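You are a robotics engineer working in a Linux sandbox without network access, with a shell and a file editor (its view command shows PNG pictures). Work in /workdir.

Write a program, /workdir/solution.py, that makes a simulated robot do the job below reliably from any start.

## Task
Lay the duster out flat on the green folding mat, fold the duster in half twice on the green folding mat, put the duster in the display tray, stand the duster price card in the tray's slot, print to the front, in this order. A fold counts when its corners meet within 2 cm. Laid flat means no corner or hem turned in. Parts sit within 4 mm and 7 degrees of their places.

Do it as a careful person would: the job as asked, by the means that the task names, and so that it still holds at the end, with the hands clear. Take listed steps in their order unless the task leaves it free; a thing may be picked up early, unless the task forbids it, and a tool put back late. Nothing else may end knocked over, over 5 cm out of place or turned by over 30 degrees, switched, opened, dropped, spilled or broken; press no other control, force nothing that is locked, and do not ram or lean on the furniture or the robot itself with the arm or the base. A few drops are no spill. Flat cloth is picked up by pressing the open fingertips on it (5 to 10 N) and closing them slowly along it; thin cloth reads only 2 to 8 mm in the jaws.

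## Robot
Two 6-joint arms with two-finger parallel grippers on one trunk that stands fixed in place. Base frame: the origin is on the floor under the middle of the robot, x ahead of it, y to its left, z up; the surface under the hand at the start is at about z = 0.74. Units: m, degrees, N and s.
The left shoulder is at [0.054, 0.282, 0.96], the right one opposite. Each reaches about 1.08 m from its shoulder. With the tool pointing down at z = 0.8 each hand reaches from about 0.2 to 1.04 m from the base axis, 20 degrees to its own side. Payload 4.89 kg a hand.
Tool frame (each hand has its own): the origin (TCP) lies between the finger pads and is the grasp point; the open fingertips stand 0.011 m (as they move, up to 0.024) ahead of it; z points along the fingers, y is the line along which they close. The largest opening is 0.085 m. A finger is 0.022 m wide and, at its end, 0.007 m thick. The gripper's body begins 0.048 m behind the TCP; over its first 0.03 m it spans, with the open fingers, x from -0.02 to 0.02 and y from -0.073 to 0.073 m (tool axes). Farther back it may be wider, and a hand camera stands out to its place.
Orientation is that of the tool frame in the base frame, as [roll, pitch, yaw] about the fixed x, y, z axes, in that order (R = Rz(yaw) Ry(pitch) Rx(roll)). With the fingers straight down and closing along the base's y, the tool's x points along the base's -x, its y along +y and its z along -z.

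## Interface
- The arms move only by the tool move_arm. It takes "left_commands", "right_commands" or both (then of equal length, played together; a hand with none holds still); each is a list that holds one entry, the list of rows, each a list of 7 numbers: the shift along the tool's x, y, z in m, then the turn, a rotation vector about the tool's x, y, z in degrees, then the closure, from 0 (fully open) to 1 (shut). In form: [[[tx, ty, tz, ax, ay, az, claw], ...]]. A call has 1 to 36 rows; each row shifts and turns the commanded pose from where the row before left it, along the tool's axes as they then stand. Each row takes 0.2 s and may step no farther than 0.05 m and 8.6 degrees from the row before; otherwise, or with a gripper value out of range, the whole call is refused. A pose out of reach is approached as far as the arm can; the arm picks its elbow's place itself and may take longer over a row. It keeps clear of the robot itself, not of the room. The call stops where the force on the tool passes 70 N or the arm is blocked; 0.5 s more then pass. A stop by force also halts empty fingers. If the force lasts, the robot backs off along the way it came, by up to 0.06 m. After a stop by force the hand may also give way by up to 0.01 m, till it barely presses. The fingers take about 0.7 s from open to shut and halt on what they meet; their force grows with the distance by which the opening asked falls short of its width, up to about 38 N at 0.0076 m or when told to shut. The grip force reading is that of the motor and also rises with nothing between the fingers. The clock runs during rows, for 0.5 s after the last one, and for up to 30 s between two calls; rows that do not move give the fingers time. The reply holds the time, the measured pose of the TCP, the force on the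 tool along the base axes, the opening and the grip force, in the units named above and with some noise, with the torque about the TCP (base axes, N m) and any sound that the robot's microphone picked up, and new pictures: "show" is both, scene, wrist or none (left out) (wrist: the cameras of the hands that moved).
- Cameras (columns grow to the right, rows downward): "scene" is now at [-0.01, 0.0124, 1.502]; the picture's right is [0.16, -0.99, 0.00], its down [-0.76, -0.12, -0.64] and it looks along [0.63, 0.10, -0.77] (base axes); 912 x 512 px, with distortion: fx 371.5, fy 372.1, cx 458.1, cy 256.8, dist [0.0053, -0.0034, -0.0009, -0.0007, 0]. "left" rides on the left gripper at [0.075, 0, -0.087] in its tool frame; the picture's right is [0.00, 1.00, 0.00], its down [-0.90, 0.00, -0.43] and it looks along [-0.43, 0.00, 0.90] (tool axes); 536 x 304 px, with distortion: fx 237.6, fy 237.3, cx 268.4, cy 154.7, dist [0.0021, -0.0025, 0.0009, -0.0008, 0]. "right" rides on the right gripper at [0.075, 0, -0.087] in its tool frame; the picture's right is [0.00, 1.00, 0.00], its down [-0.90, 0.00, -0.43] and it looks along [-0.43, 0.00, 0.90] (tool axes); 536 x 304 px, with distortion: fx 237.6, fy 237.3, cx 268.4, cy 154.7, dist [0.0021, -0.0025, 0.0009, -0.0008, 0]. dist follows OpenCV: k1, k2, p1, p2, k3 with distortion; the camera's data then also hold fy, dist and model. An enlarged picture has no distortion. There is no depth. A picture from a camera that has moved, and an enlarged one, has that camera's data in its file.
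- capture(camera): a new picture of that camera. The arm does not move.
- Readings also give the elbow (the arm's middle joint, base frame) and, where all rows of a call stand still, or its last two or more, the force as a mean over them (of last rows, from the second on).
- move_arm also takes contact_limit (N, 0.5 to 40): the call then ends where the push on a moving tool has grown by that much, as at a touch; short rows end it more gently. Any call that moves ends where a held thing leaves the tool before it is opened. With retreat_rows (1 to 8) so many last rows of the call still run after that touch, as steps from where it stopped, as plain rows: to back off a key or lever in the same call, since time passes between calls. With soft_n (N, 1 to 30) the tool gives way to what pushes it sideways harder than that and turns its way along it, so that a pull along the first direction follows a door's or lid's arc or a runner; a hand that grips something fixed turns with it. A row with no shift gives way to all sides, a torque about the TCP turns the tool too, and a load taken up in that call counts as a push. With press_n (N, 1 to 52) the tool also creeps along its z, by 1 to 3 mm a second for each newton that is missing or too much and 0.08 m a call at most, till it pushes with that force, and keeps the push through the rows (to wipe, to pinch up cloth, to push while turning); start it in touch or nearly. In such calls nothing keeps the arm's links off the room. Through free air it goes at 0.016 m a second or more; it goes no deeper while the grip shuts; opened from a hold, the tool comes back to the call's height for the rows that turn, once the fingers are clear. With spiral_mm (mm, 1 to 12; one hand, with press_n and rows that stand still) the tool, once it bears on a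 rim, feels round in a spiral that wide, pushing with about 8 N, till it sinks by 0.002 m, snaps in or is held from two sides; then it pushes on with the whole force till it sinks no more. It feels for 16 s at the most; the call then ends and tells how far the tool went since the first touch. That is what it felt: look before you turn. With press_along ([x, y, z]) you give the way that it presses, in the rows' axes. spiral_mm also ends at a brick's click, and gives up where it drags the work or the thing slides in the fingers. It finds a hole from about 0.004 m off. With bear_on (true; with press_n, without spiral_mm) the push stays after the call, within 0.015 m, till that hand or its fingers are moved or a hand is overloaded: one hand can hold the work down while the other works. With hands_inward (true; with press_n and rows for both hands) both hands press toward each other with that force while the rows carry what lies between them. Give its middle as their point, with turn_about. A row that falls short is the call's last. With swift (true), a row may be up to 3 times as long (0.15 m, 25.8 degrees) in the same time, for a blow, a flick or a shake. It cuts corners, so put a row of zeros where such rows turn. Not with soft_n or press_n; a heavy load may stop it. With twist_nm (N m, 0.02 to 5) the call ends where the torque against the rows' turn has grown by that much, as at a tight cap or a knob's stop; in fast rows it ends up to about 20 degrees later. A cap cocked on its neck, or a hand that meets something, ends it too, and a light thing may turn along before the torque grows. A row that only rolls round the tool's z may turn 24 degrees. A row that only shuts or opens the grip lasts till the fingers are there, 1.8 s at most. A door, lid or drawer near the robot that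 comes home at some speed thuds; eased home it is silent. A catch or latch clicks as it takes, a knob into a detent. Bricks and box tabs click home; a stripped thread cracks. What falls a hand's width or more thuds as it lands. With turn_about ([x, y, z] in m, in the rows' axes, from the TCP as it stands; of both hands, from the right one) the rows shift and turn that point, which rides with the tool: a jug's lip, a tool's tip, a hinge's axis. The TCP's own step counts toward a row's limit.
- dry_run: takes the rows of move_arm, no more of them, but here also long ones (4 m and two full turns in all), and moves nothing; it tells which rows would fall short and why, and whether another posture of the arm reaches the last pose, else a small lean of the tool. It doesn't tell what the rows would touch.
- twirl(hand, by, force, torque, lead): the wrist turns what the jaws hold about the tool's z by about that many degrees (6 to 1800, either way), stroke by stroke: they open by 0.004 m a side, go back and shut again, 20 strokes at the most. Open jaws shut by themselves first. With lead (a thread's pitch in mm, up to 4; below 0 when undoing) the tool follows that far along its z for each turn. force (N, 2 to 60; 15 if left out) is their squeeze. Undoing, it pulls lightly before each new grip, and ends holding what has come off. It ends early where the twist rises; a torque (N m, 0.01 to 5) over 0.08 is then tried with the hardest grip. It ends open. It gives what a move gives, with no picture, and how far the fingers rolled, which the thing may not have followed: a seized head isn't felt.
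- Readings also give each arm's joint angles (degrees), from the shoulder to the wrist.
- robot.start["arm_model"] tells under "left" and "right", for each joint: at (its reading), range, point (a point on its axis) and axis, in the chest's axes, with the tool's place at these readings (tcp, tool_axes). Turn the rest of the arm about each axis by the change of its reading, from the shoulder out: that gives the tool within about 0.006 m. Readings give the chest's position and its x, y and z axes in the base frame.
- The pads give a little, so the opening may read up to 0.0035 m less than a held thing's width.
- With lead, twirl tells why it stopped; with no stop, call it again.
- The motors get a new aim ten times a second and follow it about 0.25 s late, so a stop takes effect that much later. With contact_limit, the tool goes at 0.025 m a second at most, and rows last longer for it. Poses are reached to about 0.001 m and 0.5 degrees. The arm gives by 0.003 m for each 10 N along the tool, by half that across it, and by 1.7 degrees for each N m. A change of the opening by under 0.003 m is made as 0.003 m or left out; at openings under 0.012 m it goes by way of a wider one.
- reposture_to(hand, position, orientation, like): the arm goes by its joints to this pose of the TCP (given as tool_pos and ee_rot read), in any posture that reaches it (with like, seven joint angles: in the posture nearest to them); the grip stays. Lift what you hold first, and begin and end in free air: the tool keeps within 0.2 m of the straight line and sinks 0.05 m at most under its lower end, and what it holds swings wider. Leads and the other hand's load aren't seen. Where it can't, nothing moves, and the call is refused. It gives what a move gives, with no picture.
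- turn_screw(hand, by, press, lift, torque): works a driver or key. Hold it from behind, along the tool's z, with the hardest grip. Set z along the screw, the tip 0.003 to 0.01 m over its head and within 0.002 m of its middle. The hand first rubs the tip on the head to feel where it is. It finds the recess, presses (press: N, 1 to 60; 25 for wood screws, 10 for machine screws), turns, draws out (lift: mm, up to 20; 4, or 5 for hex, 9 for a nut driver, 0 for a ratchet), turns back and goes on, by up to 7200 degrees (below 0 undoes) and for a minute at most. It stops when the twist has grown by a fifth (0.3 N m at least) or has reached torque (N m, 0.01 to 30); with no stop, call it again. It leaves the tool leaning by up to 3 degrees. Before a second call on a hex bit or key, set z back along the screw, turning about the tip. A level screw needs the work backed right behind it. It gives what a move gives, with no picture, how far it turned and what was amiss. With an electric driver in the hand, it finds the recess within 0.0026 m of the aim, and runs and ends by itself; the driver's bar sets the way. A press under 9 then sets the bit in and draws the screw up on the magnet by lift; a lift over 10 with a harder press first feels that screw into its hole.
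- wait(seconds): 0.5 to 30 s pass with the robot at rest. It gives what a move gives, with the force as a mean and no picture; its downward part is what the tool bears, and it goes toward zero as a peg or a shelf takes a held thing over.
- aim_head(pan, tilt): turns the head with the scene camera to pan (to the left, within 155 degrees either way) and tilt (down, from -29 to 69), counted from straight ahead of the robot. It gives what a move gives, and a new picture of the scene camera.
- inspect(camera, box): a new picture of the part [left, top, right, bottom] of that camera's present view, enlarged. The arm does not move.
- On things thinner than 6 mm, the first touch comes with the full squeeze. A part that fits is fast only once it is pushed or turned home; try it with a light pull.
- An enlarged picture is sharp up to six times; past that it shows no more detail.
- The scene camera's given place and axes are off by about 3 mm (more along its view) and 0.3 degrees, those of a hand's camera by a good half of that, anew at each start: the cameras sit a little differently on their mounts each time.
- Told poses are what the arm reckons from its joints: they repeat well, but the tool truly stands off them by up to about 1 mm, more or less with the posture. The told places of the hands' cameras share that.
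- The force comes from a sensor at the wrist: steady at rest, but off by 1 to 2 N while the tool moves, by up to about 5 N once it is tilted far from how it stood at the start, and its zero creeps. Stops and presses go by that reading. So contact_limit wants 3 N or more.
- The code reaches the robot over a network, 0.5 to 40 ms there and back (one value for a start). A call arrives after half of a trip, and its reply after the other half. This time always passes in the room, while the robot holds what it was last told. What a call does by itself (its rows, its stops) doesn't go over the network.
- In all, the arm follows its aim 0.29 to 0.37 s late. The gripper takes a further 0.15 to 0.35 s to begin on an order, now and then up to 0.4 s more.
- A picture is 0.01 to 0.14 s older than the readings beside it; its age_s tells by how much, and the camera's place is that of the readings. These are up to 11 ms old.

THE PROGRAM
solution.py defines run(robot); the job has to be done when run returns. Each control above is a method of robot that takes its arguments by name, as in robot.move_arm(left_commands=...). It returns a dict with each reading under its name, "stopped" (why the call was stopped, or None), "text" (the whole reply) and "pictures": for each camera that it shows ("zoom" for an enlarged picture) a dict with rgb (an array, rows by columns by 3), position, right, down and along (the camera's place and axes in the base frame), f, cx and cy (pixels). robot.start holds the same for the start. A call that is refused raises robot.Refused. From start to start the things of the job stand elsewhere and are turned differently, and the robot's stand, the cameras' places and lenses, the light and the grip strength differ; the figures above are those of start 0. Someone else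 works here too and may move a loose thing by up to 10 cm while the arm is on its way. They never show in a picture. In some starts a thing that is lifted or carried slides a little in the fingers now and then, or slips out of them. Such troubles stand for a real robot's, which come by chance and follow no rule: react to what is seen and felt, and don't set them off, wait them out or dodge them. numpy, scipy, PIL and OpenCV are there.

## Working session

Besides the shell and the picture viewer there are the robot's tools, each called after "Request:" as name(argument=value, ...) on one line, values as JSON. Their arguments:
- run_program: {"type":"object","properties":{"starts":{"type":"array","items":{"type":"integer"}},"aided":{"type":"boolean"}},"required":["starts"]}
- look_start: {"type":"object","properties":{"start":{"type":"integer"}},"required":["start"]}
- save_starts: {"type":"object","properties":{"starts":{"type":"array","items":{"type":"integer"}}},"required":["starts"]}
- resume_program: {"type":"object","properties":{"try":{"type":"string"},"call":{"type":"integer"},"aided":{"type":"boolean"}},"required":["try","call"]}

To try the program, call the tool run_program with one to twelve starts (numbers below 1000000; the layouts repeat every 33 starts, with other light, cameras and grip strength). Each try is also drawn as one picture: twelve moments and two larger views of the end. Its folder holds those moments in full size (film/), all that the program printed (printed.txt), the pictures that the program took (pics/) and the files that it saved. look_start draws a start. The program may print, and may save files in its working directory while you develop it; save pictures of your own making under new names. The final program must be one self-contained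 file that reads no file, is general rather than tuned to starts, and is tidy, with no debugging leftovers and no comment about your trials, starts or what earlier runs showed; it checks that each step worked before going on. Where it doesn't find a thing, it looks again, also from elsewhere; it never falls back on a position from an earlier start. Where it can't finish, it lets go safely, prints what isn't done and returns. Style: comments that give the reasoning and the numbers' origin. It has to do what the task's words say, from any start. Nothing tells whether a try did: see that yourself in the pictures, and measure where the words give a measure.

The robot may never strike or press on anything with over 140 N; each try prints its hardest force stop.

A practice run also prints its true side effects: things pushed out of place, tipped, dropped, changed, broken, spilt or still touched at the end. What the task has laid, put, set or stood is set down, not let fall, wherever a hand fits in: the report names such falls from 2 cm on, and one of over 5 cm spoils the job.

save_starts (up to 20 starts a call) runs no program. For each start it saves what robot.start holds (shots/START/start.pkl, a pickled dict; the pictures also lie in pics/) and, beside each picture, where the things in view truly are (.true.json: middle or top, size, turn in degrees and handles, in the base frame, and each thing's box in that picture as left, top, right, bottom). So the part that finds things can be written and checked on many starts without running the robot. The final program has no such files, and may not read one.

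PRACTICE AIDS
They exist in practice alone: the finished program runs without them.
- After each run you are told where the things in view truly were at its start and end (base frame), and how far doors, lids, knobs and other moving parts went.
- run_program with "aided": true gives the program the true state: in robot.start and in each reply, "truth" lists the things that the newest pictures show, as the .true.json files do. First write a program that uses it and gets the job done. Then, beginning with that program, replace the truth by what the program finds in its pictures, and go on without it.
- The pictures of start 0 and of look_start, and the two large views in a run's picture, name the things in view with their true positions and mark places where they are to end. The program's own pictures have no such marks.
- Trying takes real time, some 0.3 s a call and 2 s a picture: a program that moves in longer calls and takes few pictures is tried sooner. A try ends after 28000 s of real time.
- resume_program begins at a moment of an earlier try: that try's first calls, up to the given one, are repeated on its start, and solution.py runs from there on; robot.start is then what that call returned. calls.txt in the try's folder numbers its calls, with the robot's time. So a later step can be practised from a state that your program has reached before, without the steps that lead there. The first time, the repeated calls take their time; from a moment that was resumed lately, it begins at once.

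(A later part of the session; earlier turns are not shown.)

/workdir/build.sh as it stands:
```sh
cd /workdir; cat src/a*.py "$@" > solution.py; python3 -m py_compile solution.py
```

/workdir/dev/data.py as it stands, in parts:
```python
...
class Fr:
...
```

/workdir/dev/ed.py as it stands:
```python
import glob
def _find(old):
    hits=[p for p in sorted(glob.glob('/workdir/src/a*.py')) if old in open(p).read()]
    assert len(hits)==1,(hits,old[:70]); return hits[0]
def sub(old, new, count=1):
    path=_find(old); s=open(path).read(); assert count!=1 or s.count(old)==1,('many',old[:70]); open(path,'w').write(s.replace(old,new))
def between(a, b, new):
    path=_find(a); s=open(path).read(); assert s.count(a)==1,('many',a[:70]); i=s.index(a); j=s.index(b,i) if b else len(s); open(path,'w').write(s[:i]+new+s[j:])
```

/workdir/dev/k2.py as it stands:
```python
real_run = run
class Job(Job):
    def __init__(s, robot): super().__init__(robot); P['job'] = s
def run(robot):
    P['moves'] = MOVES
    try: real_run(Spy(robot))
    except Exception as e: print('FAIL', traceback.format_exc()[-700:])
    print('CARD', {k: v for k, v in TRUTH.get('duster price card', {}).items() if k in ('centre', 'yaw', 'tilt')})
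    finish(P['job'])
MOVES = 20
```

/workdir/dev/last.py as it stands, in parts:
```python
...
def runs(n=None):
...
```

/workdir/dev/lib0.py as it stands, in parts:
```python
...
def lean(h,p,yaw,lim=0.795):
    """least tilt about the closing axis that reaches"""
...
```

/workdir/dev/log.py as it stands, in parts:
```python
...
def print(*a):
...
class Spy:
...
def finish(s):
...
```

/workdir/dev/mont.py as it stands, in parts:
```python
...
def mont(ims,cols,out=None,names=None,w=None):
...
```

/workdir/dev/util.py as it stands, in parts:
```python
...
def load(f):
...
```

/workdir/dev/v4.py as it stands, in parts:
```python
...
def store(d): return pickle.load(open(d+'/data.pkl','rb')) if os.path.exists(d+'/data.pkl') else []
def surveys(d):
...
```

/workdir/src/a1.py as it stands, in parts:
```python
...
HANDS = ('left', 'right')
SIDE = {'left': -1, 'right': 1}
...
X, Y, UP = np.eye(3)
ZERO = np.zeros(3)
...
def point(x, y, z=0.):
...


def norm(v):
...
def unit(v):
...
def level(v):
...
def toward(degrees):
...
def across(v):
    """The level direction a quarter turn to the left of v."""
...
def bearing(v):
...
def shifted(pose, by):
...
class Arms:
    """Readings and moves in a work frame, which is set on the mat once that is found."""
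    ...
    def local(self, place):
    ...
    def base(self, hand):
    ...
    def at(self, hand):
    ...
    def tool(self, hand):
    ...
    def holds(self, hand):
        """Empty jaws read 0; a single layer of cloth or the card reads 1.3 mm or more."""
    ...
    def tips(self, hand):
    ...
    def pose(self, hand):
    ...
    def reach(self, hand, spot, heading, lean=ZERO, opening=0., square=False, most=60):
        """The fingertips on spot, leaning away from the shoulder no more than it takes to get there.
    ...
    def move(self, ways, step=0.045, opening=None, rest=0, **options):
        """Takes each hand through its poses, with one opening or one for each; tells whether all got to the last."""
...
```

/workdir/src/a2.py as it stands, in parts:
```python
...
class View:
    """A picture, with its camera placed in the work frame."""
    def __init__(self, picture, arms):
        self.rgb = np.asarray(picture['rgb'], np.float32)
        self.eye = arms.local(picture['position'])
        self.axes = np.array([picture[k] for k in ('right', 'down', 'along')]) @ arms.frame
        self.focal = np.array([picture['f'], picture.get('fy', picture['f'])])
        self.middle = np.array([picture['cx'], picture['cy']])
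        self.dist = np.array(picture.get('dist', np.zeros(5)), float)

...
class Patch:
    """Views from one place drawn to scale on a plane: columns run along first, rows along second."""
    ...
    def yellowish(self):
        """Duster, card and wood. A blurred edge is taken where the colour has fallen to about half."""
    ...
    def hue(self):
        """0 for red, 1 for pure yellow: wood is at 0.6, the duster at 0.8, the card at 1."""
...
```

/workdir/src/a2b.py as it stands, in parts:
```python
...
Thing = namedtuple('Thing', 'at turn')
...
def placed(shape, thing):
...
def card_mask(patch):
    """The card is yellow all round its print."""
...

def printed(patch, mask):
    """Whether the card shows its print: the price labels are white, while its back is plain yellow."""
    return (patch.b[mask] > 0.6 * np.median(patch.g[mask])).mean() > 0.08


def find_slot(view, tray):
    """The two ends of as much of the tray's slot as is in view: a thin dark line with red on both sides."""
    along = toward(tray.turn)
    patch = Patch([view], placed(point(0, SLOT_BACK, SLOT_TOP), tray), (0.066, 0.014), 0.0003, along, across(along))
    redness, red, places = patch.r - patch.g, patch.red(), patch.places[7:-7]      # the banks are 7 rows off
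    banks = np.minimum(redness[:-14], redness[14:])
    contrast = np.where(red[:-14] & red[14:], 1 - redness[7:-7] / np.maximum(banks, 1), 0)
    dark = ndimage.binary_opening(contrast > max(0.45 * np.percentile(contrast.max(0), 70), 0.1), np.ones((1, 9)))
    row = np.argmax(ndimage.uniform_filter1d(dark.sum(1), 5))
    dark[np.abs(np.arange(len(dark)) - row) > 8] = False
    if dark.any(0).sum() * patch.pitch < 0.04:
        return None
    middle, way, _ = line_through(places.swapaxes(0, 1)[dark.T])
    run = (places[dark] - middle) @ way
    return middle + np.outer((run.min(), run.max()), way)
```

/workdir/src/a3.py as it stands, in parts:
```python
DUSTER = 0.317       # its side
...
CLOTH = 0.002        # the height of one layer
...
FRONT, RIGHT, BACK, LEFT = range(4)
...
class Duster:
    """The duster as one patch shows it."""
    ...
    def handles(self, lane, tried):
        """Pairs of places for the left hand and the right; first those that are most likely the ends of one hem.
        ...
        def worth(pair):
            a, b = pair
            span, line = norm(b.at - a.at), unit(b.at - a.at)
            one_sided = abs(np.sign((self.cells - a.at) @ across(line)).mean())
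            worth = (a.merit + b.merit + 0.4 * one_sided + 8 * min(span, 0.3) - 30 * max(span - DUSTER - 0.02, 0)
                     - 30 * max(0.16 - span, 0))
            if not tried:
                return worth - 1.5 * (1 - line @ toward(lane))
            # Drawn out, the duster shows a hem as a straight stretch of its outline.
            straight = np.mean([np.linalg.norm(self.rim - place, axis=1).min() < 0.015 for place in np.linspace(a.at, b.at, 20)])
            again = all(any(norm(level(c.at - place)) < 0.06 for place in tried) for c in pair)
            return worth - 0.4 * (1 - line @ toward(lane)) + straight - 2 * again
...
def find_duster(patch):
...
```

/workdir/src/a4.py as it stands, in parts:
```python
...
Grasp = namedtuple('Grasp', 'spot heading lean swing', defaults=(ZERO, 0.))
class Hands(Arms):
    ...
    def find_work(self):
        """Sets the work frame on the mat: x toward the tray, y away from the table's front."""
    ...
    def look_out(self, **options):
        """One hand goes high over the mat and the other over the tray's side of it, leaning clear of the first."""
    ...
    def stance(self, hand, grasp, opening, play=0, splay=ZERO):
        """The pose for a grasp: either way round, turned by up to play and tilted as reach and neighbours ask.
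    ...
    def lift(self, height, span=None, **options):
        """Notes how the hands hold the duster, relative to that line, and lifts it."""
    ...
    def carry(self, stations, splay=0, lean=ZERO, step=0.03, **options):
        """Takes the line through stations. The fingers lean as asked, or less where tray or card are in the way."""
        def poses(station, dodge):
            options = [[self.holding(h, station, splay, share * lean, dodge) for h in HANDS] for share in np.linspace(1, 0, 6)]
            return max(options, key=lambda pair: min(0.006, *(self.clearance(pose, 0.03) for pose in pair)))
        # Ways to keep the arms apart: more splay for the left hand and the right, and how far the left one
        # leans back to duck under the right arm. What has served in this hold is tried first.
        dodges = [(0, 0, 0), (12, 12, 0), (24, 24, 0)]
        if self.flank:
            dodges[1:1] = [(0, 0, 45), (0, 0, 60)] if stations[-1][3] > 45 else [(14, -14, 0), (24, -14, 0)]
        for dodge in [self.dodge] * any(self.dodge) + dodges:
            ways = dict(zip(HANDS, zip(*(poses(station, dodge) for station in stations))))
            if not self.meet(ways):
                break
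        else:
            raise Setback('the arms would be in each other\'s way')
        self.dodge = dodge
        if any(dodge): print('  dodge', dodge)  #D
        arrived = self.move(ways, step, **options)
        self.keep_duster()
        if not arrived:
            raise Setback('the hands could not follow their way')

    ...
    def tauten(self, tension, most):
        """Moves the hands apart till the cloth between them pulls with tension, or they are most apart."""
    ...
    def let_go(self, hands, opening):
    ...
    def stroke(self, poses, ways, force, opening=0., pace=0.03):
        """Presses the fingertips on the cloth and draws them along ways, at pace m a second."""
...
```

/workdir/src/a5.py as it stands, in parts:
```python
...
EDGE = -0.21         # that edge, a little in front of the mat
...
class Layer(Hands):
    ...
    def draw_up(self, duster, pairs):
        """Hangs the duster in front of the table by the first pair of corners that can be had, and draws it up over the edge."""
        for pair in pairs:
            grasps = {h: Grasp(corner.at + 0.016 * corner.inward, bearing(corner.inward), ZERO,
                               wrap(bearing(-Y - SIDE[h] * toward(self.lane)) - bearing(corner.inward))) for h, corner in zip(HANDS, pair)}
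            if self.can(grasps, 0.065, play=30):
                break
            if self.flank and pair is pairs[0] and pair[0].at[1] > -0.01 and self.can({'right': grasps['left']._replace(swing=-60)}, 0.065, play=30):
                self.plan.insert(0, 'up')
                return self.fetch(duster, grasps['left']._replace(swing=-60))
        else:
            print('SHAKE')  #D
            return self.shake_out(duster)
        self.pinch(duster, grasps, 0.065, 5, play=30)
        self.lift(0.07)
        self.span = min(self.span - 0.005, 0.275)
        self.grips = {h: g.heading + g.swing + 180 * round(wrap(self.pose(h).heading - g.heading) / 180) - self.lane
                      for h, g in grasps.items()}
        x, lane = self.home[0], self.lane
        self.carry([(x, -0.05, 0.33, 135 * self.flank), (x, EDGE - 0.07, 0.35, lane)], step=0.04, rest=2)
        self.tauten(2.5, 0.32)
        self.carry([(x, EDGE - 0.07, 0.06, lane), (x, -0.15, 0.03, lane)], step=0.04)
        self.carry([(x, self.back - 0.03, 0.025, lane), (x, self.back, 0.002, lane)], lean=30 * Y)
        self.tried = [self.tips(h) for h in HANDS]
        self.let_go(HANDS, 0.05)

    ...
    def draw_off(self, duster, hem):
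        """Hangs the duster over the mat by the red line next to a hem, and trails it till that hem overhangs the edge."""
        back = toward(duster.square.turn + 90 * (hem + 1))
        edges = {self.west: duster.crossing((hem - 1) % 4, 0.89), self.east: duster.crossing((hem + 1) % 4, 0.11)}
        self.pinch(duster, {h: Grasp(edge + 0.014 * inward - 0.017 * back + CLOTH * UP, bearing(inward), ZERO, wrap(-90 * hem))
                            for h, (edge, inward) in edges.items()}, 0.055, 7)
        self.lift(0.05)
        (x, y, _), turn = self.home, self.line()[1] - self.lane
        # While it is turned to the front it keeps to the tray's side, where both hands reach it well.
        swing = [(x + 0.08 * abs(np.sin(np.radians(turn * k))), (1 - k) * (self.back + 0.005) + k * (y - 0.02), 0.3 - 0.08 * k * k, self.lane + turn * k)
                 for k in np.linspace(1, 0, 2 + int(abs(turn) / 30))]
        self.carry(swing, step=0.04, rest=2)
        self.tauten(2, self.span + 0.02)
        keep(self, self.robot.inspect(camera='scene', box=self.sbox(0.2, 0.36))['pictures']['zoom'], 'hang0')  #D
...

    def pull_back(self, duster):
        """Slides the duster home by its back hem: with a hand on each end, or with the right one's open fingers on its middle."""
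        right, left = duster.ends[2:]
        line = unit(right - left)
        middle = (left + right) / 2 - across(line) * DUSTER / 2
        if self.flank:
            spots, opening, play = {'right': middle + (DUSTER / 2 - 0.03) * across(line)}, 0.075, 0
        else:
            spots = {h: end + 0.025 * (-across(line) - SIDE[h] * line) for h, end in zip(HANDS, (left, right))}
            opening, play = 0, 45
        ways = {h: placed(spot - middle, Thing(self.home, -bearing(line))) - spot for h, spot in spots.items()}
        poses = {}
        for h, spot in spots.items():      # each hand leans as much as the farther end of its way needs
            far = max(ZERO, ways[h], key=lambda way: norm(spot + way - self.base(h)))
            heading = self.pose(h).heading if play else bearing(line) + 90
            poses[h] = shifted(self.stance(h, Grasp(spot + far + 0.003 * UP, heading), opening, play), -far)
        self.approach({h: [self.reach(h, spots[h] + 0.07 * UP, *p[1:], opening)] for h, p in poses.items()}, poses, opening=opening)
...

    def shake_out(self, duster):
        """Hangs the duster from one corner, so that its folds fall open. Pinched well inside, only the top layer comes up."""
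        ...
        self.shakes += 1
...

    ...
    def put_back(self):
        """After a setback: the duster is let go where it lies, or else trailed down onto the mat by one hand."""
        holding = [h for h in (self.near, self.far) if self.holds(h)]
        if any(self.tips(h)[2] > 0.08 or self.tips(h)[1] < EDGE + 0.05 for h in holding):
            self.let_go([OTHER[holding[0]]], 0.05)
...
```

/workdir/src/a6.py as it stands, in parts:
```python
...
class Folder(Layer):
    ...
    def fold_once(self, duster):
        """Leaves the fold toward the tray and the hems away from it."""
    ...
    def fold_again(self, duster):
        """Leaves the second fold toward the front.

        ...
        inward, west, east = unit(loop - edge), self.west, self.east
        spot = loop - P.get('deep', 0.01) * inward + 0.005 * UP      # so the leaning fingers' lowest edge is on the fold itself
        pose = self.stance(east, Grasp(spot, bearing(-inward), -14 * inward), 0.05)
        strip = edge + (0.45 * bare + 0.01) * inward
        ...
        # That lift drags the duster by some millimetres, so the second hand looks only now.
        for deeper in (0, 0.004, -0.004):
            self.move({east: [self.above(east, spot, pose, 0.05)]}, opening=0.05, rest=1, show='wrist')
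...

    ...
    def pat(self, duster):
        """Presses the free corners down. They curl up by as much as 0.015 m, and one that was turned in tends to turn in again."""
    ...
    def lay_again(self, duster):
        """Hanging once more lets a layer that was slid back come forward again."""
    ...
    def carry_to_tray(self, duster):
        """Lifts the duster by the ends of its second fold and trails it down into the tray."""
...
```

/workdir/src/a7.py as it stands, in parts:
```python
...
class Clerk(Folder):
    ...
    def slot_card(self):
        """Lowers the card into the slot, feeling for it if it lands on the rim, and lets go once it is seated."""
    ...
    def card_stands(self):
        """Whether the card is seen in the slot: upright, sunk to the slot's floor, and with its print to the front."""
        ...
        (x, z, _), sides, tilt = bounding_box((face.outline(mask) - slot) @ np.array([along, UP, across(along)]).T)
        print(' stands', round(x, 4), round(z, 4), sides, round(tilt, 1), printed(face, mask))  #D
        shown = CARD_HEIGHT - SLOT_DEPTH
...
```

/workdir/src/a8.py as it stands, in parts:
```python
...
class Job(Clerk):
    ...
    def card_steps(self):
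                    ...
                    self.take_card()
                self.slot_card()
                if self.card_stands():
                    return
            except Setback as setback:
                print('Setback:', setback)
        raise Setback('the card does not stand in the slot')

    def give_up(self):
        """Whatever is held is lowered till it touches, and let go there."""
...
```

```bash
cd /workdir/dev; python3 v4.py 66 0,1,2,3,4,5,6,7,10,11 10 8,15,41,48 0.0026; cut -c1-170 ../runs/066_start48/log.txt | grep -v "offset\|squeeze" | sed 's/array//g; s/np.float64//g' | head -60
```

```text
mat (([-0.002, -0.006,  0.   ]), 0.0, False)
SURVEY 6 call 10 t 10.1 folds None area 0.4 at [ 30 164] 36.0 sides [242 163 142 216] bows [30 12  8 22] | open 0.43 top 58 true [122 142 269 170]
UP
FETCH
 stance ('right', -179, ([0., 0.]))
SURVEY 10 call 22 t 32.1 folds None area 0.3 at [83 47] 27.0 sides [ 25 271 171 226] bows [ 3 35 16 43] | open 0.33 top 63 true [119 133 290 201]
UP
 stance ('left', 92, ([-0., 11.])) ('right', 82, ([0., 0.]))
 taut 0.2 0.255:0.1 0.264:1.7 0.268:3.9 0.266:2.4
SURVEY 15 call 46 t 71.2 folds None area 0.77 at [ 22 -66] -2.0 sides [273 300 284 299] bows [ 3  5 20 27] | open 0.8 top 31 true [279 303 276 292]
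PULL
  pressed [(2.5)] [(4.0)]
SURVEY 18 call 55 t 84.4 folds None area 0.88 at [ 30 -48] -3.0 sides [274 312 296 295] bows [11  3 13 13] miss [30 13  7 25] | open 0.91 top 22 true [276 316 300 298]
PULL
  pressed [(2.1)] [(5.1)]
SURVEY 21 call 64 t 97.3 folds None area 0.87 at [ 26 -29] 2.0 sides [276 314 294 286] bows [ 6  5 19 21] miss [16 25  7 36] | open 0.89 top 22 true [281 316 299 286]
OFFf
 stance ('right', 182, ([0., 0.])) ('left', -178, ([0., 0.]))
  MOVE stopped in row 1 (left hand): the arm was blocked (arm near the other arm); the commanded  [0.0024, 0.0024]
  MOVE stopped in row 1 (left hand): the arm was blocked (arm near the other arm); the commanded  [0.0024, 0.0024]
  MOVE stopped in row 1 (left hand): the arm was blocked (arm near the other arm); the commanded  [0.0024, 0.0024]
  MOVE stopped in row 1 (left hand): the arm was blocked (arm near the other arm); the commanded  [0.0024, 0.0024]
  MOVE stopped in row 1 (left hand): the arm was blocked (arm near the other arm); the commanded  [0.0024, 0.0024]
  MOVE stopped in row 1 (left hand): the arm was blocked (arm near the other arm); the commanded  [0.0024, 0.0024]
  MOVE stopped in row 1 (left hand): the arm was blocked (arm near the other arm); the commanded  [0.0024, 0.0024]
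  MOVE stopped in row 1 (left hand): the arm was blocked (arm near the other arm); the commanded  [0.0024, 0.0024]
  MOVE stopped in row 1 (left hand): the arm was blocked (arm near the other arm); the commanded  [0.0024, 0.0024]
  MOVE stopped in row 1 (left hand): the arm was blocked (arm near the other arm); the commanded  [0.0024, 0.0024]
  MOVE stopped in row 1 (left hand): the arm was blocked (arm near the other arm); the commanded  [0.0024, 0.0024]
  MOVE stopped in row 1 (left hand): the arm was blocked (arm near the other arm); the commanded  [0.0024, 0.0024]
  MOVE stopped in row 1 (left hand): the arm was blocked (arm near the other arm); the commanded  [0.0024, 0.0024]
  MOVE stopped in row 1 (left hand): the arm was blocked (arm near the other arm); the commanded  [0.0024, 0.0024]
  MOVE stopped in row 1 (left hand): the arm was blocked (arm near the other arm); the commanded  [0.0024, 0.0024]
 taut 0.2 0.260:0.6 0.260:0.4 0.260:0.5 0.260:0.4 0.260:0.3 0.260:0.3 0.259:0.4 0.259:0.3 0.259:0.2 0.259:0.3 0.259:0.2 0.259:0.3 0.259:0.3 0.259:0.3 0.259:0.4 0.259:0.1
SURVEY 27 call 98 t 141.3 folds None area 0.77 at [ 35 -83] -4.0 sides [300 234 312 253] bows [5 2 6 2] | open 0.83 top 10 true [297 253 317 264]
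PULL
  pressed [(2.3)] [(4.1)]
SURVEY 30 call 107 t 156.6 folds None area 0.96 at [ 21 -32] -3.0 sides [298 312 309 306] bows [ 3  3 11  2] miss [ 9 10  9 13] | open 0.98 top 10 true [301 315 314 309]
OFFs
Setback: the left hand cannot get at the duster there
SURVEY 33 call 113 t 162.1 folds None area 0.96 at [ 21 -32] -3.0 sides [298 310 311 307] bows [ 3  2 12  2] miss [10  9  9 13] | open 0.98 top 10 true [301 315 314 309]
OFFs
Setback: the left hand cannot get at the duster there
SURVEY 36 call 119 t 167.8 folds None area 0.96 at [ 21 -32] -3.0 sides [298 312 310 306] bows [ 3  3 11  2] miss [ 9 10  9 13] | open 0.98 top 10 true [301 315 314 309]
OFFs
Setback: the left hand cannot get at the duster there
SURVEY 39 call 125 t 173.6 folds None area 0.96 at [ 21 -32] -3.0 sides [297 312 310 308] bows [ 4  3 11  2] miss [10 10  9 12] | open 0.98 top 10 true [301 315 314 309]
SHAKE
 stance ('right', 136, ([0., 0.]))
SURVEY 43 call 147 t 225.0 folds None area 0.25 at [ 42 -10] -11.0 sides [207  92 194 108] bows [18 27 38 14] | open 0.27 top 52 true [ 99  97 163 222]
UP
 stance ('left', 73, ([12., 40.])) ('right', 138, ([0., 0.]))
Setback: the duster no longer lies where it was seen
SURVEY 48 call 154 t 234.7 folds None area 0.25 at [ 43 -10] -11.0 sides [208  90 193 108] bows [20 26 38 14] | open 0.27 top 52 true [ 99  97 163 222]
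UP
 stance ('left', 74, ([11., 38.])) ('right', 137, ([0., 0.]))
  dodge (0, 0, 45)
 taut -0.1 0.158:-0.1 0.167:2.8
  dodge (0, 0, 45)
Setback: a place is out of the left hand's reach
```

View /workdir/view/v.png

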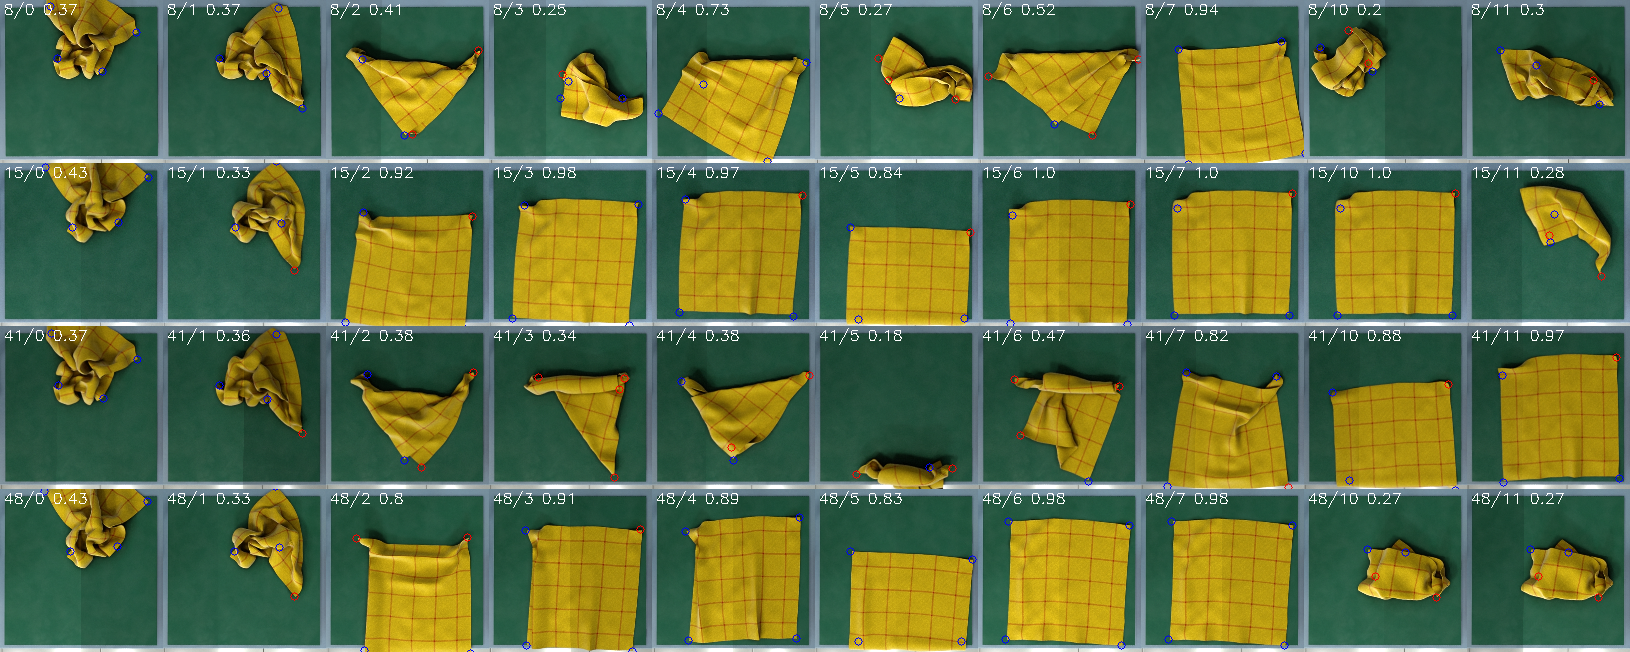

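```bash
cd /workdir/dev; f(){ sed 's/array//g; s/np.float64//g' | cut -c1-150; }; grep -B7 "slipped from\|could not be pinched\|could not follow" ../runs/066_start8/log.txt | f | head -36; grep -h "MOVE\|MISS" ../runs/066_start{8,15,41}/log.txt | cut -c1-75 | sed 's/row [0-9]*//' | sort | uniq -c; grep -h "dodge" ../runs/066_start{8,15,41,48}/log.txt | sort | uniq -c; grep -h " stands" ../runs/06[036]_start*/log.txt | cut -c1-70 | sort | uniq | wc -l; python3 - <<'EOF'
from v4 import *
ims=[];nm=[]
for s in (29,7,10,12,21,31):
    S=store(f'/workdir/runs/066_start{s}')
    L=[i for i,e in enumerate(S) if e['now']['right_grip_width']<0.003 and e['t']>S[-1]['t']-200]; k=L[-1]+1
    if s==29: k=[i for i,e in enumerate(S) if 683<e['t']<700][0]
    im=np.ascontiguousarray(S[k]['pic']['rgb'][...,::-1]); ims.append(cv2.resize(im,(400,300))); nm.append(f'{s}/{k}')
mont(ims,3,'/workdir/view/v.png',nm)
EOF
```

```text
SURVEY 14 call 53 t 92.2 folds None area 0.38 at [53 20] 39.0 sides [286   7 344 256] bows [29  2 46  3] | open 0.41 top 43 true [226 291 272 234]
UP
 stance ('left', 82, ([ 4., 29.])) ('right', 178, ([0., 0.]))
  offset [-6  2] 0.013
  offset [ 0 -2] 0.015
 squeeze [0.0012, 0.002]
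  MOVE stopped in row 11 (left hand): the held thing left the tool; the commanded pose is now the [0.0, 0.002]
Setback: the duster slipped from the fingers
--
OFFf
 stance ('right', 153, ([0., 0.])) ('left', 153, ([0., 0.]))
  offset [-2 -2] 0.0
  offset [-3 -9] 0.011
 squeeze [0.002, 0.0]
 squeeze [0.0]
 squeeze [0.0008]
Setback: the duster could not be pinched up
--
 stance ('right', 184, ([0., 0.])) ('left', -176, ([0., 0.]))
  offset [-2 -1] 0.001
  offset [-2 -1] 0.002
 squeeze [0.0023, 0.0023]
  REACH left  row 10 (row 10: the arm would meet the other arm; short by 0.016 m and 4.0 degrees)
  REACH right row 10 (row 10: the arm would meet the other arm; short by 0.01 m and 0.0 degrees)
  MISS 0.041 ['left', 'right']
Setback: the hands could not follow their way
--
UP
 stance ('left', 53, ([0., 0.])) ('right', 122, ([0., 0.]))
  offset [8 7] 0.019
  offset [2 1] 0.02
 squeeze [0.0043, 0.0]
 squeeze [0.0]
 squeeze [0.0]
Setback: the duster could not be pinched up
      1   MISS 0.007 ['right', 'left']
      1   MISS 0.041 ['left', 'right']
      1   MISS 0.085 ['left']
      1   MISS 0.089 ['right']
      1   MISS 0.09 ['left']
      1   MISS 0.131 ['left']
      1   MISS 0.145 ['right']
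      1   MISS 0.481 ['right']
      1   MISS 0.806 ['left']
     15   MOVE stopped in  (left hand): the arm was blocked (arm near the othe
      1   MOVE stopped in  (left hand): the held thing left the tool; the com
     26   dodge (0, 0, 45)
26
```

View /workdir/view/v.png

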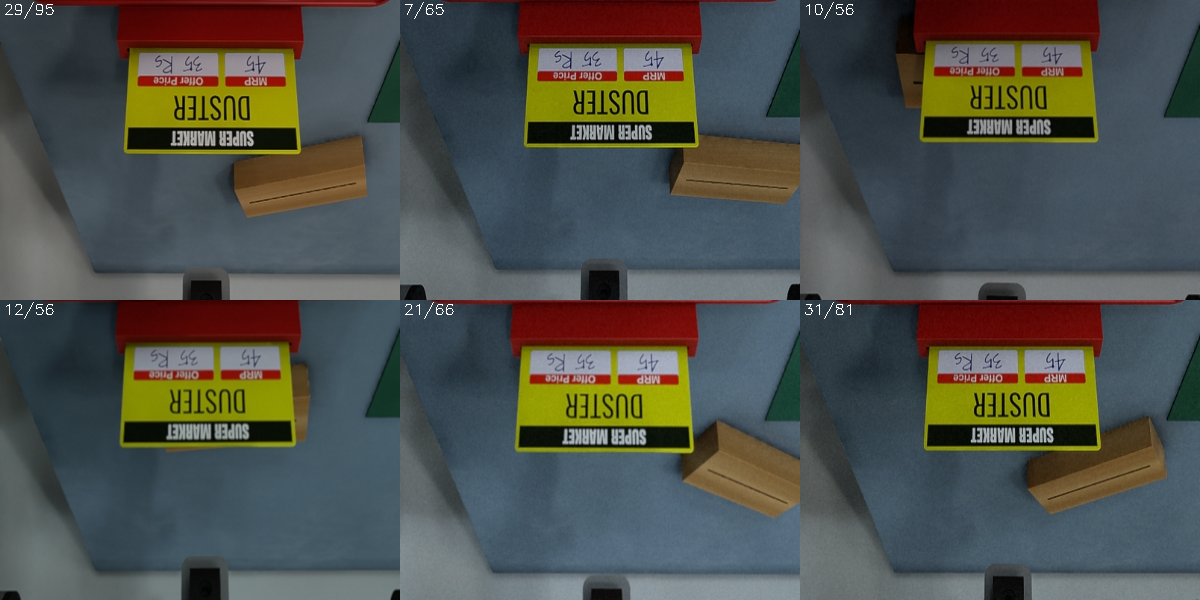

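```bash
cd /workdir; python3 - <<'EOF'
import glob,re,os
rows=[]
for d in sorted(glob.glob('runs/*_start*')):
    f=d+'/log.txt'
    if not os.path.exists(f): continue
    t=open(f).read()
    if ' stand Thing' not in t: continue
    n=t.count('not in the fingers'); left=len(re.findall(r'left the tool.*\[0.08',t)); c=re.findall(r'CARD (.*)',t)
    rows.append((d[5:],n,left,' face ' in t,' tap ' in t,c[-1][:70] if c else ''))
print(len(rows))
from collections import Counter
print(Counter(r[0][:3] for r in rows))
for r in rows:
    if r[1] or r[2]: print(*r)
EOF
cat dev/k9.py | head -50; cat dev/k1.py
```

```text
57
Counter({'054': 12, '060': 10, '043': 9, '044': 9, '063': 9, '066': 6, '053': 1, '061': 1})
054_start3 2 0 False False 
063_start21 1 1 True True {'centre': [0.579, -0.076, 0.808], 'yaw': -135.0, 'tilt': 2}
063_start30 1 1 True True {'centre': [0.579, -0.148, 0.808], 'yaw': -135.0, 'tilt': 0}
066_start29 5 0 True True {'centre': [0.545, -0.112, 0.808], 'yaw': -135.0, 'tilt': 0}
STARTS = [0, 1, 2, 3, 4, 5, 10, 13, 16, 19, 26, 27]
def dry(s, ways):
    rows, _ = s.rows(ways, 0.2)
    r = s.robot.dry_run(**{h + '_commands': [[[float(x) for x in row] + [0.] for row in rows[h]]] for h in rows})
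    return r
def run(robot):
    s = Job(Spy(robot)); k = STARTS.index(start_no(robot))
    try:
        s.find_work(); d = s.survey()
        if k == 0:
            for a, b in (((-0.13, 0.22), (0.1, 0.05)), ((-0.13, 0.1), (0.13, 0.1))):
                r = dry(s, {'left': [s.reach('left', point(*a), 180)], 'right': [s.reach('right', point(*b), 180)]}); print({k: v for k, v in r.items() if k not in ('pictures', 'truth')})
        s.take_card()
        f = (0.15, 0.3, 0.5, 0.7)[k % 4]; a = s.pose('right'); b = s.reach('right', placed(point(0, SLOT_BACK + 0.012, 0.13), s.tray), s.tray.turn + 180)
        s.move({'right': [Pose(a.at + f * (b.at - a.at), a.heading + f * wrap(b.heading - a.heading))]}, step=0.03); s.grip(['right'], [0.03] * 4)
        s.look_out(); s.zoom('right', box((0.08, 0.52), (-0.25, 0.42), (0,))); STORE[-1]['tag'] = 'drop'
        t = TRUTH['duster price card']; print('card', f, mm(s.local(t['centre'])), t['yaw'] + 135, t['tilt'], t['foot_top_z'], 'stand', mm(s.stand.at), round(s.stand.turn))
        if k < 6:
            s.move({'right': [Pose(point(0.5, 0.15, 0.2), 180)]})
            for h in (90, -90):
                for L in (60, 75, 90):
                    r = dry(s, {'right': [on_tips(point(0.48, 0.15, 0), h, -L * X, 0.04)]}); print(' dry', h, L, r['text'][:200].replace('\n', '|'))
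    except Exception as e:
        print('FAIL', traceback.format_exc()[-700:])
    finish(s)
def run(robot):
    s = Clerk(Spy(robot)); k = variant(robot) % 4
    P['off'] = [ZERO, ZERO, point(0, 0.0015), point(0.001, -0.0015)][k]; print('variant', k)
    try:
        s.find_work(); d = s.survey(); print('survey', s.stand and err(s, 'card stand', s.stand), s.tray and err(s, 'tray', s.tray))
        s.take_card(); s.slot_card()
        s.zoom('left', placed(point(0, SLOT_BACK, SLOT_TOP), s.tray) + box((-0.085, 0.085), (-0.02, 0.03), (-0.01, 0.11))); print(TRUTH['duster price card'])
    except Exception as e:
        print('FAIL', traceback.format_exc()[-400:])
    finish(s)
```

```bash
cd /workdir/dev; python3 - <<'EOF'
from ed import *
# second fold's aim
sub("""        spot = loop - P.get('deep', 0.01) * inward + 0.005 * UP      # so the leaning fingers' lowest edge is on the fold itself
""","""        # The leaning fingers get both layers with their lowest edge from 0 to 0.01 m beyond the fold; it is 0.011 m from their middle.
        spot = loop - 0.0065 * inward + 0.005 * UP
""")
sub("for deeper in (0, 0.004, -0.004):","for deeper in (0, 0.004, -0.003):")
# print
between("def printed(patch, mask):","def find_slot",'''def printed(patch, mask):
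    """Whether the card shows its print: heading and price labels cover about half of it, while its back is plain yellow."""
    face = cv2.fillConvexPoly(np.zeros(mask.shape, np.uint8), cv2.convexHull(cv2.findNonZero(mask.astype(np.uint8))), 1) > 0
    P['print'] = 1 - (patch.yellowish() & (patch.hue() > 0.9))[face].mean()  #D
    return (patch.yellowish() & (patch.hue() > 0.9))[face].mean() < 0.75


''')
sub("round(tilt, 1), printed(face, mask))  #D","round(tilt, 1), printed(face, mask), P['print'])  #D")
sub("""                self.slot_card()
                if self.card_stands():
                    return
            except Setback as setback:
                print('Setback:', setback)
""","""                self.slot_card()
            except Setback as setback:
                print('Setback:', setback)
                if not self.holds('right'):
                    self.let_go(['right'], 0.03)
            if not self.holds('right') and self.card_stands():
                return
""")
# flank
sub("return worth - 1.5 * (1 - line @ toward(lane))","return worth - 1.5 * (1 - line @ toward(0.65 * lane))")
sub("""        self.tauten(2.5, 0.32)
        self.carry([(x, EDGE - 0.07, 0.06, lane), (x, -0.15, 0.03, lane)], step=0.04)
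""","""        self.tauten(2.5, 0.32)
        x += self.flank * (DUSTER - self.span) / 2      # a short span is kept to the left hand's side
        self.carry([(x, EDGE - 0.07, 0.06, lane), (x, -0.15, 0.03, lane)], step=0.04)
""")
sub("""for h, (edge, inward) in edges.items()}, 0.055, 7)
        self.lift(0.05)""","""for h, (edge, inward) in edges.items()}, 0.055, 7, play=30 * self.flank)
        self.lift(0.05)""")
between('    def pull_back(self, duster):','    def shake_out','''    def pull_back(self, duster):
        """Slides the duster home with a fingertip near each end of its back hem, or as near as the hand gets."""
        right, left = duster.ends[2:]
        line = unit(right - left)
        middle = (left + right) / 2 - across(line) * DUSTER / 2
        spots = {self.west: left + 0.025 * line - 0.025 * across(line),
                 self.east: right - 0.025 * line - (0.105 if self.flank else 0.025) * across(line)}
        ways = {h: placed(spot - middle, Thing(self.home, -bearing(line))) - spot for h, spot in spots.items()}
        poses = {}
        for h, spot in spots.items():      # each hand leans as much as the farther end of its way needs
            far = max(ZERO, ways[h], key=lambda way: norm(spot + way - self.base(h)))
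            poses[h] = shifted(self.stance(h, Grasp(spot + far + 0.003 * UP, self.pose(h).heading), 0, play=45), -far)
        self.move({h: [self.reach(h, spots[h] + 0.07 * UP, *p[1:])] for h, p in poses.items()}, opening=0)
        self.stroke(poses, ways, 4)

''')
sub("self.tips(h)[1] < EDGE + 0.05 for h in holding","self.tips(h)[1] < -0.06 for h in holding")
sub('''"""After a setback: the duster is let go where it lies, or else trailed down onto the mat by one hand."""''','''"""After a setback the duster is let go where it lies. If it hangs, or might slide off the table, one hand trails it onto the mat."""''')
sub("""            dodges[1:1] = [(0, 0, 45), (0, 0, 60)] if stations[-1][3] > 45 else [(14, -14, 0), (24, -14, 0)]
""","""            dodges[1:1] = [(0, 0, 45), (0, 0, 60)] if stations[-1][3] > 45 else [(14, -14, 0), (24, -14, 0)]
            if any(z > 0.2 and turn > 130 for _, _, z, turn in stations):      # crossed and high, it is always tight
                dodges.pop(0)
""")
EOF
cat > t38.py <<'EOF'
from v4 import *
for s in (8,15,41,48):
    Q=surveys(f'/workdir/runs/066_start{s}')
    for k in (0,1):
        v,t,F,_=Q[k]; du=find_duster(Patch(v,point(0,0.03,CLOTH),0.32)); o=F.local(t['own_corners'])
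        def who(c):
            d=np.linalg.norm(o[:,:2]-c.at[:2],axis=1); return f'{d.argmin()}' if d.min()<0.03 else '-'
        print(s,k,(o[:,:2]*1000).round().astype(int).tolist(),[(who(a)+who(b),round(bearing(b.at-a.at)),round(norm(b.at-a.at),2)) for a,b in du.handles(180,[])[:4]])
for n in (60,63,66):
  out=[]
  for d in runs(n):
    S=store(d); t=open(d+'/log.txt').read()
    if ' stands' not in t or d.endswith('066_start29'): continue
    e=S[-1]; F=Fr(e['frame']); tr=e['truth']['duster price card']; c=F.local(tr['centre'])
    face=Patch([View(e['pic'],F)],point(c[0],c[1],0.088),(0.08,0.045),0.0005,X,UP); m=card_mask(face); out.append(m is not None and (printed(face,m),round(P['print'],2))[1])
  print(n,out)
EOF
cd ..; sh build.sh dev/log.py dev/k2.py; cd dev; cat v2.py | head -20; python3 t38.py
```

```text
from data import *
globals().update(src('a1','a2','a2b','a3'))
def draw(d,v,t=None,F=None,half=(0.165,0.13),c=None,pitch=0.001):
    c=d.middle if c is None else c
    P=Patch(v,point(c[0],c[1],0.002),half,pitch,X,-Y); im=np.ascontiguousarray(np.clip(P.rgb[...,::-1]*1.3,0,255).astype(np.uint8))
    px=lambda q:tuple(int(round(x)) for x in (q-P.corner)@np.linalg.pinv(P.steps))
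    for q in d.rim[::2]: cv2.circle(im,px(q),0,(255,255,255),1)
    for k in d.corners(): cv2.putText(im,'%d'%(k.merit*100),px(k.at),0,0.4,(255,255,255),1); cv2.circle(im,px(k.at),2,(255,255,0),-1)
    a,b=d.handles(); cv2.line(im,px(a.at),px(b.at),(255,0,255),1)
    if t:
        for k,p in enumerate(F.local(t['own_corners'])): cv2.circle(im,px(v[0].moved(p,0.002*UP,UP)),5,(255,0,0) if p[2]<0.006 else (0,0,255),1)
    return im
if __name__=='__main__':
    ims=[];nm=[]
    for s,D in collected().items():
        F=Fr(D['frame']); v=[View(D['surveyzoom']['pic'],F)]; t=D['survey']['truth'].get('duster') or D['surveyzoom']['truth']['duster']
        d=find_duster(Patch(v,point(0,0.03,0.002),0.28)); ims.append(draw(d,v,t,F)); nm.append(str(s))
    mont(ims[:16],4,'/workdir/view/v.png',nm[:16]); mont(ims[16:],4,'/workdir/view/v2.png',nm[16:])
8 0 [[-63, 59], [55, 25], [143, 127], [-82, 195]] [('23', 160, 0.25), ('-3', 118, 0.23), ('13', 126, 0.24), ('-3', 98, 0.2)]
8 1 [[-64, 59], [57, 21], [152, -69], [88, 190]] [('23', 99, 0.26), ('23', 105, 0.28), ('2-', 134, 0.26), ('20', 152, 0.25)]
15 0 [[-25, 45], [96, 56], [174, 175], [-94, 201]] [('23', 175, 0.26), ('-3', 116, 0.22), ('13', 134, 0.23), ('03', 108, 0.18)]
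15 1 [[-25, 45], [95, 54], [131, -65], [84, 217]] [('23', 100, 0.28), ('-3', 70, 0.22), ('2-', 130, 0.23), ('20', 149, 0.19)]
41 0 [[-60, 58], [58, 23], [147, 124], [-78, 194]] [('23', 159, 0.25), ('-3', 117, 0.23), ('13', 126, 0.24), ('-3', 98, 0.2)]
41 1 [[-65, 56], [60, 21], [151, -68], [84, 192]] [('23', 105, 0.28), ('23', 100, 0.26), ('2-', 132, 0.26), ('20', 151, 0.25)]
48 0 [[-28, 50], [93, 62], [172, 180], [-96, 206]] [('23', 175, 0.26), ('-3', 117, 0.22), ('-3', 135, 0.23), ('03', 108, 0.18)]
48 1 [[-27, 50], [92, 60], [131, -66], [81, 219]] [('23', 99, 0.29), ('-3', 69, 0.22), ('2-', 131, 0.23), ('2-', 137, 0.23)]Traceback (most recent call last):
  File "/workdir/dev/t38.py", line 15, in <module>
    face=Patch([View(e['pic'],F)],point(c[0],c[1],0.088),(0.08,0.045),0.0005,X,UP); m=card_mask(face); out.append(m is not None and (printed(face,m),round(P['print'],2))[1])
                                                                                                                                     ~~~~~~~^^^^^^^^
  File "<string>", line 471, in printed
NameError: name 'P' is not defined. Did you mean: 'UP'?
```

Request:
save_starts(starts=[41,48,74,81,107,114,140,147,173,180])

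```text
shots/41: start.pkl, pics/000_scene.true.json, pics/000_right.true.json, pics/000_left.true.json
shots/48: start.pkl, pics/000_scene.true.json, pics/000_right.true.json, pics/000_left.true.json
shots/74: start.pkl, pics/000_scene.true.json, pics/000_right.true.json, pics/000_left.true.json
shots/81: start.pkl, pics/000_scene.true.json, pics/000_right.true.json, pics/000_left.true.json
shots/107: start.pkl, pics/000_scene.true.json, pics/000_right.true.json, pics/000_left.true.json
shots/114: start.pkl, pics/000_scene.true.json, pics/000_right.true.json, pics/000_left.true.json
shots/140: start.pkl, pics/000_scene.true.json, pics/000_right.true.json, pics/000_left.true.json
shots/147: start.pkl, pics/000_scene.true.json, pics/000_right.true.json, pics/000_left.true.json
shots/173: start.pkl, pics/000_scene.true.json, pics/000_right.true.json, pics/000_left.true.json
shots/180: start.pkl, pics/000_scene.true.json, pics/000_right.true.json, pics/000_left.true.json
```

```bash
cd /workdir/dev; sed -i 's/^from v4 import \*/from v4 import *\nP={}; printed.__globals__["P"]=P/' t38.py; sed -i 's/^for s in (8,15,41,48):/for s in ():/' t38.py; python3 t38.py; python3 - <<'EOF'
import pickle,json
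K={}
for g,(a,b) in enumerate(((8,15),(41,48),(74,81),(107,114),(140,147),(173,180))):
    for s in (a,b):
        K[s]=(g,[float(x) for x in pickle.load(open(f'/workdir/shots/{s}/start.pkl','rb'))['pictures']['scene']['position']])
open('/workdir/dev/k13.py','w').write('GROUPS = '+repr(K)+'''
def fake(idx, shift=None, centre=None, tray=False):
    S = pickle.load(open('/workdir/runs/066_start12/data.pkl', 'rb'))
    class F:
        def __init__(s, f): s.origin, s.frame = f
        local = Arms.local
    if tray: es = [[e for e in S if e['tag'] == 'tray'][0]]
    else:
        k = [k for k, e in enumerate(S) if e['tag'] == 'survey0'][idx]; es = S[k:k + 2]
    vs = [View(e['pic'], F(e['frame'])) for e in es]
    at = point(0.34, -0.05, 0.008) if tray else point(0, 0.03, CLOTH)
    if centre is not None: shift = centre - find_duster(Patch(vs, at, 0.32)).ends.mean(0)
    for v in vs: v.eye = v.eye + (ZERO if shift is None else shift)
    return find_duster(Patch(vs, at, 0.25 if tray else 0.32))
Duster.offset = lambda s, v, p: ZERO
class Air(Job):
    def holds(s, h): return s.closure[h] == 1 and s.gripping
    gripping = False
    def width(s, h): return 0.004 if s.gripping and s.closure[h] == 1 else s.now[h + '_grip_width']
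    def squeeze(s, *a): s.gripping = True; return super().squeeze(*a)
    def scoop(s, *a): s.gripping = True; return super().scoop(*a)
    def let_go(s, hands, o):
        s.gripping = False; super().let_go(hands, o)
    def tauten(s, t, most):
        line = unit(level(s.tips('right') - s.tips('left')))
        s.move({h: [shifted(s.pose(h), SIDE[h] * line * 0.007)] for h in HANDS}, rest=1); s.span = (s.tips('right') - s.tips('left')) @ line
    def carry(s, stations, *a, **k):
        print('   carry', np.round(stations[-1], 2)); super().carry(stations, *a, **k); print('     ', *[(h[0], round(s.pose(h).heading), s.pose(h).lean[:2].round(), round(s.now[h + '_joint angles'][-1])) for h in HANDS])
    def survey(s): s.look_out(); return s.next
def run(robot):
    me = np.array(robot.start['pictures']['scene']['position']); n = min(GROUPS, key=lambda n: norm(GROUPS[n][1] - me)); g = GROUPS[n][0]
    s = Air(Spy(robot)); s.find_work(); print('group', g, n)
    # push the heap out of the way is not needed: the moves are only kinematic
    jobs = {0: [lambda: s.draw_off(fake(3, centre=s.home), FRONT), lambda: s.pull_back(fake(2, point(0.025, -0.025)))],
            1: [lambda: s.draw_off(fake(3, centre=s.home), LEFT), lambda: s.pull_back(fake(1, point(0.025, -0.065)))],
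            2: [lambda: s.fold_once(fake(3, centre=s.home)), lambda: s.pat(fake(3, centre=s.home))],
            3: [lambda: (setattr(s, 'next', fake(6)), s.fold_again(fake(5)))],
            4: [lambda: s.lay_again(fake(7, point(0.01, -0.02))), lambda: s.pat(fake(7, point(0.01, -0.02)))],
            5: [lambda: s.carry_to_tray(fake(7, point(0.01, -0.02))), lambda: s.pat(fake(0, tray=True))]}[g]
    for k, job in enumerate(jobs):
        print('JOB', k)
        try: job(); print('OK')
        except Exception as e:
            print('FAIL', repr(e), [l.split(', in ')[-1] for l in traceback.format_exc().splitlines() if ', in ' in l][2:]); s.gripping = False; s.let_go(HANDS, 0.05)
        s.look_out()
    finish(s)
''')
EOF
cd ..; sh build.sh dev/log.py dev/k13.py
```

```text
60 [np.float64(0.53), np.float64(0.52), np.float64(0.52), np.float64(0.52), np.float64(0.53), np.float64(0.52), np.float64(0.51), np.float64(0.54), np.float64(0.5), np.float64(0.53)]
63 [np.float64(0.53), np.float64(0.53), np.float64(0.52), np.float64(0.52), np.float64(0.53), np.float64(0.53), np.float64(0.51), np.float64(0.52), np.float64(0.49)]
66 [np.float64(0.52), np.float64(0.52), np.float64(0.5), np.float64(0.51), np.float64(0.53)]
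```

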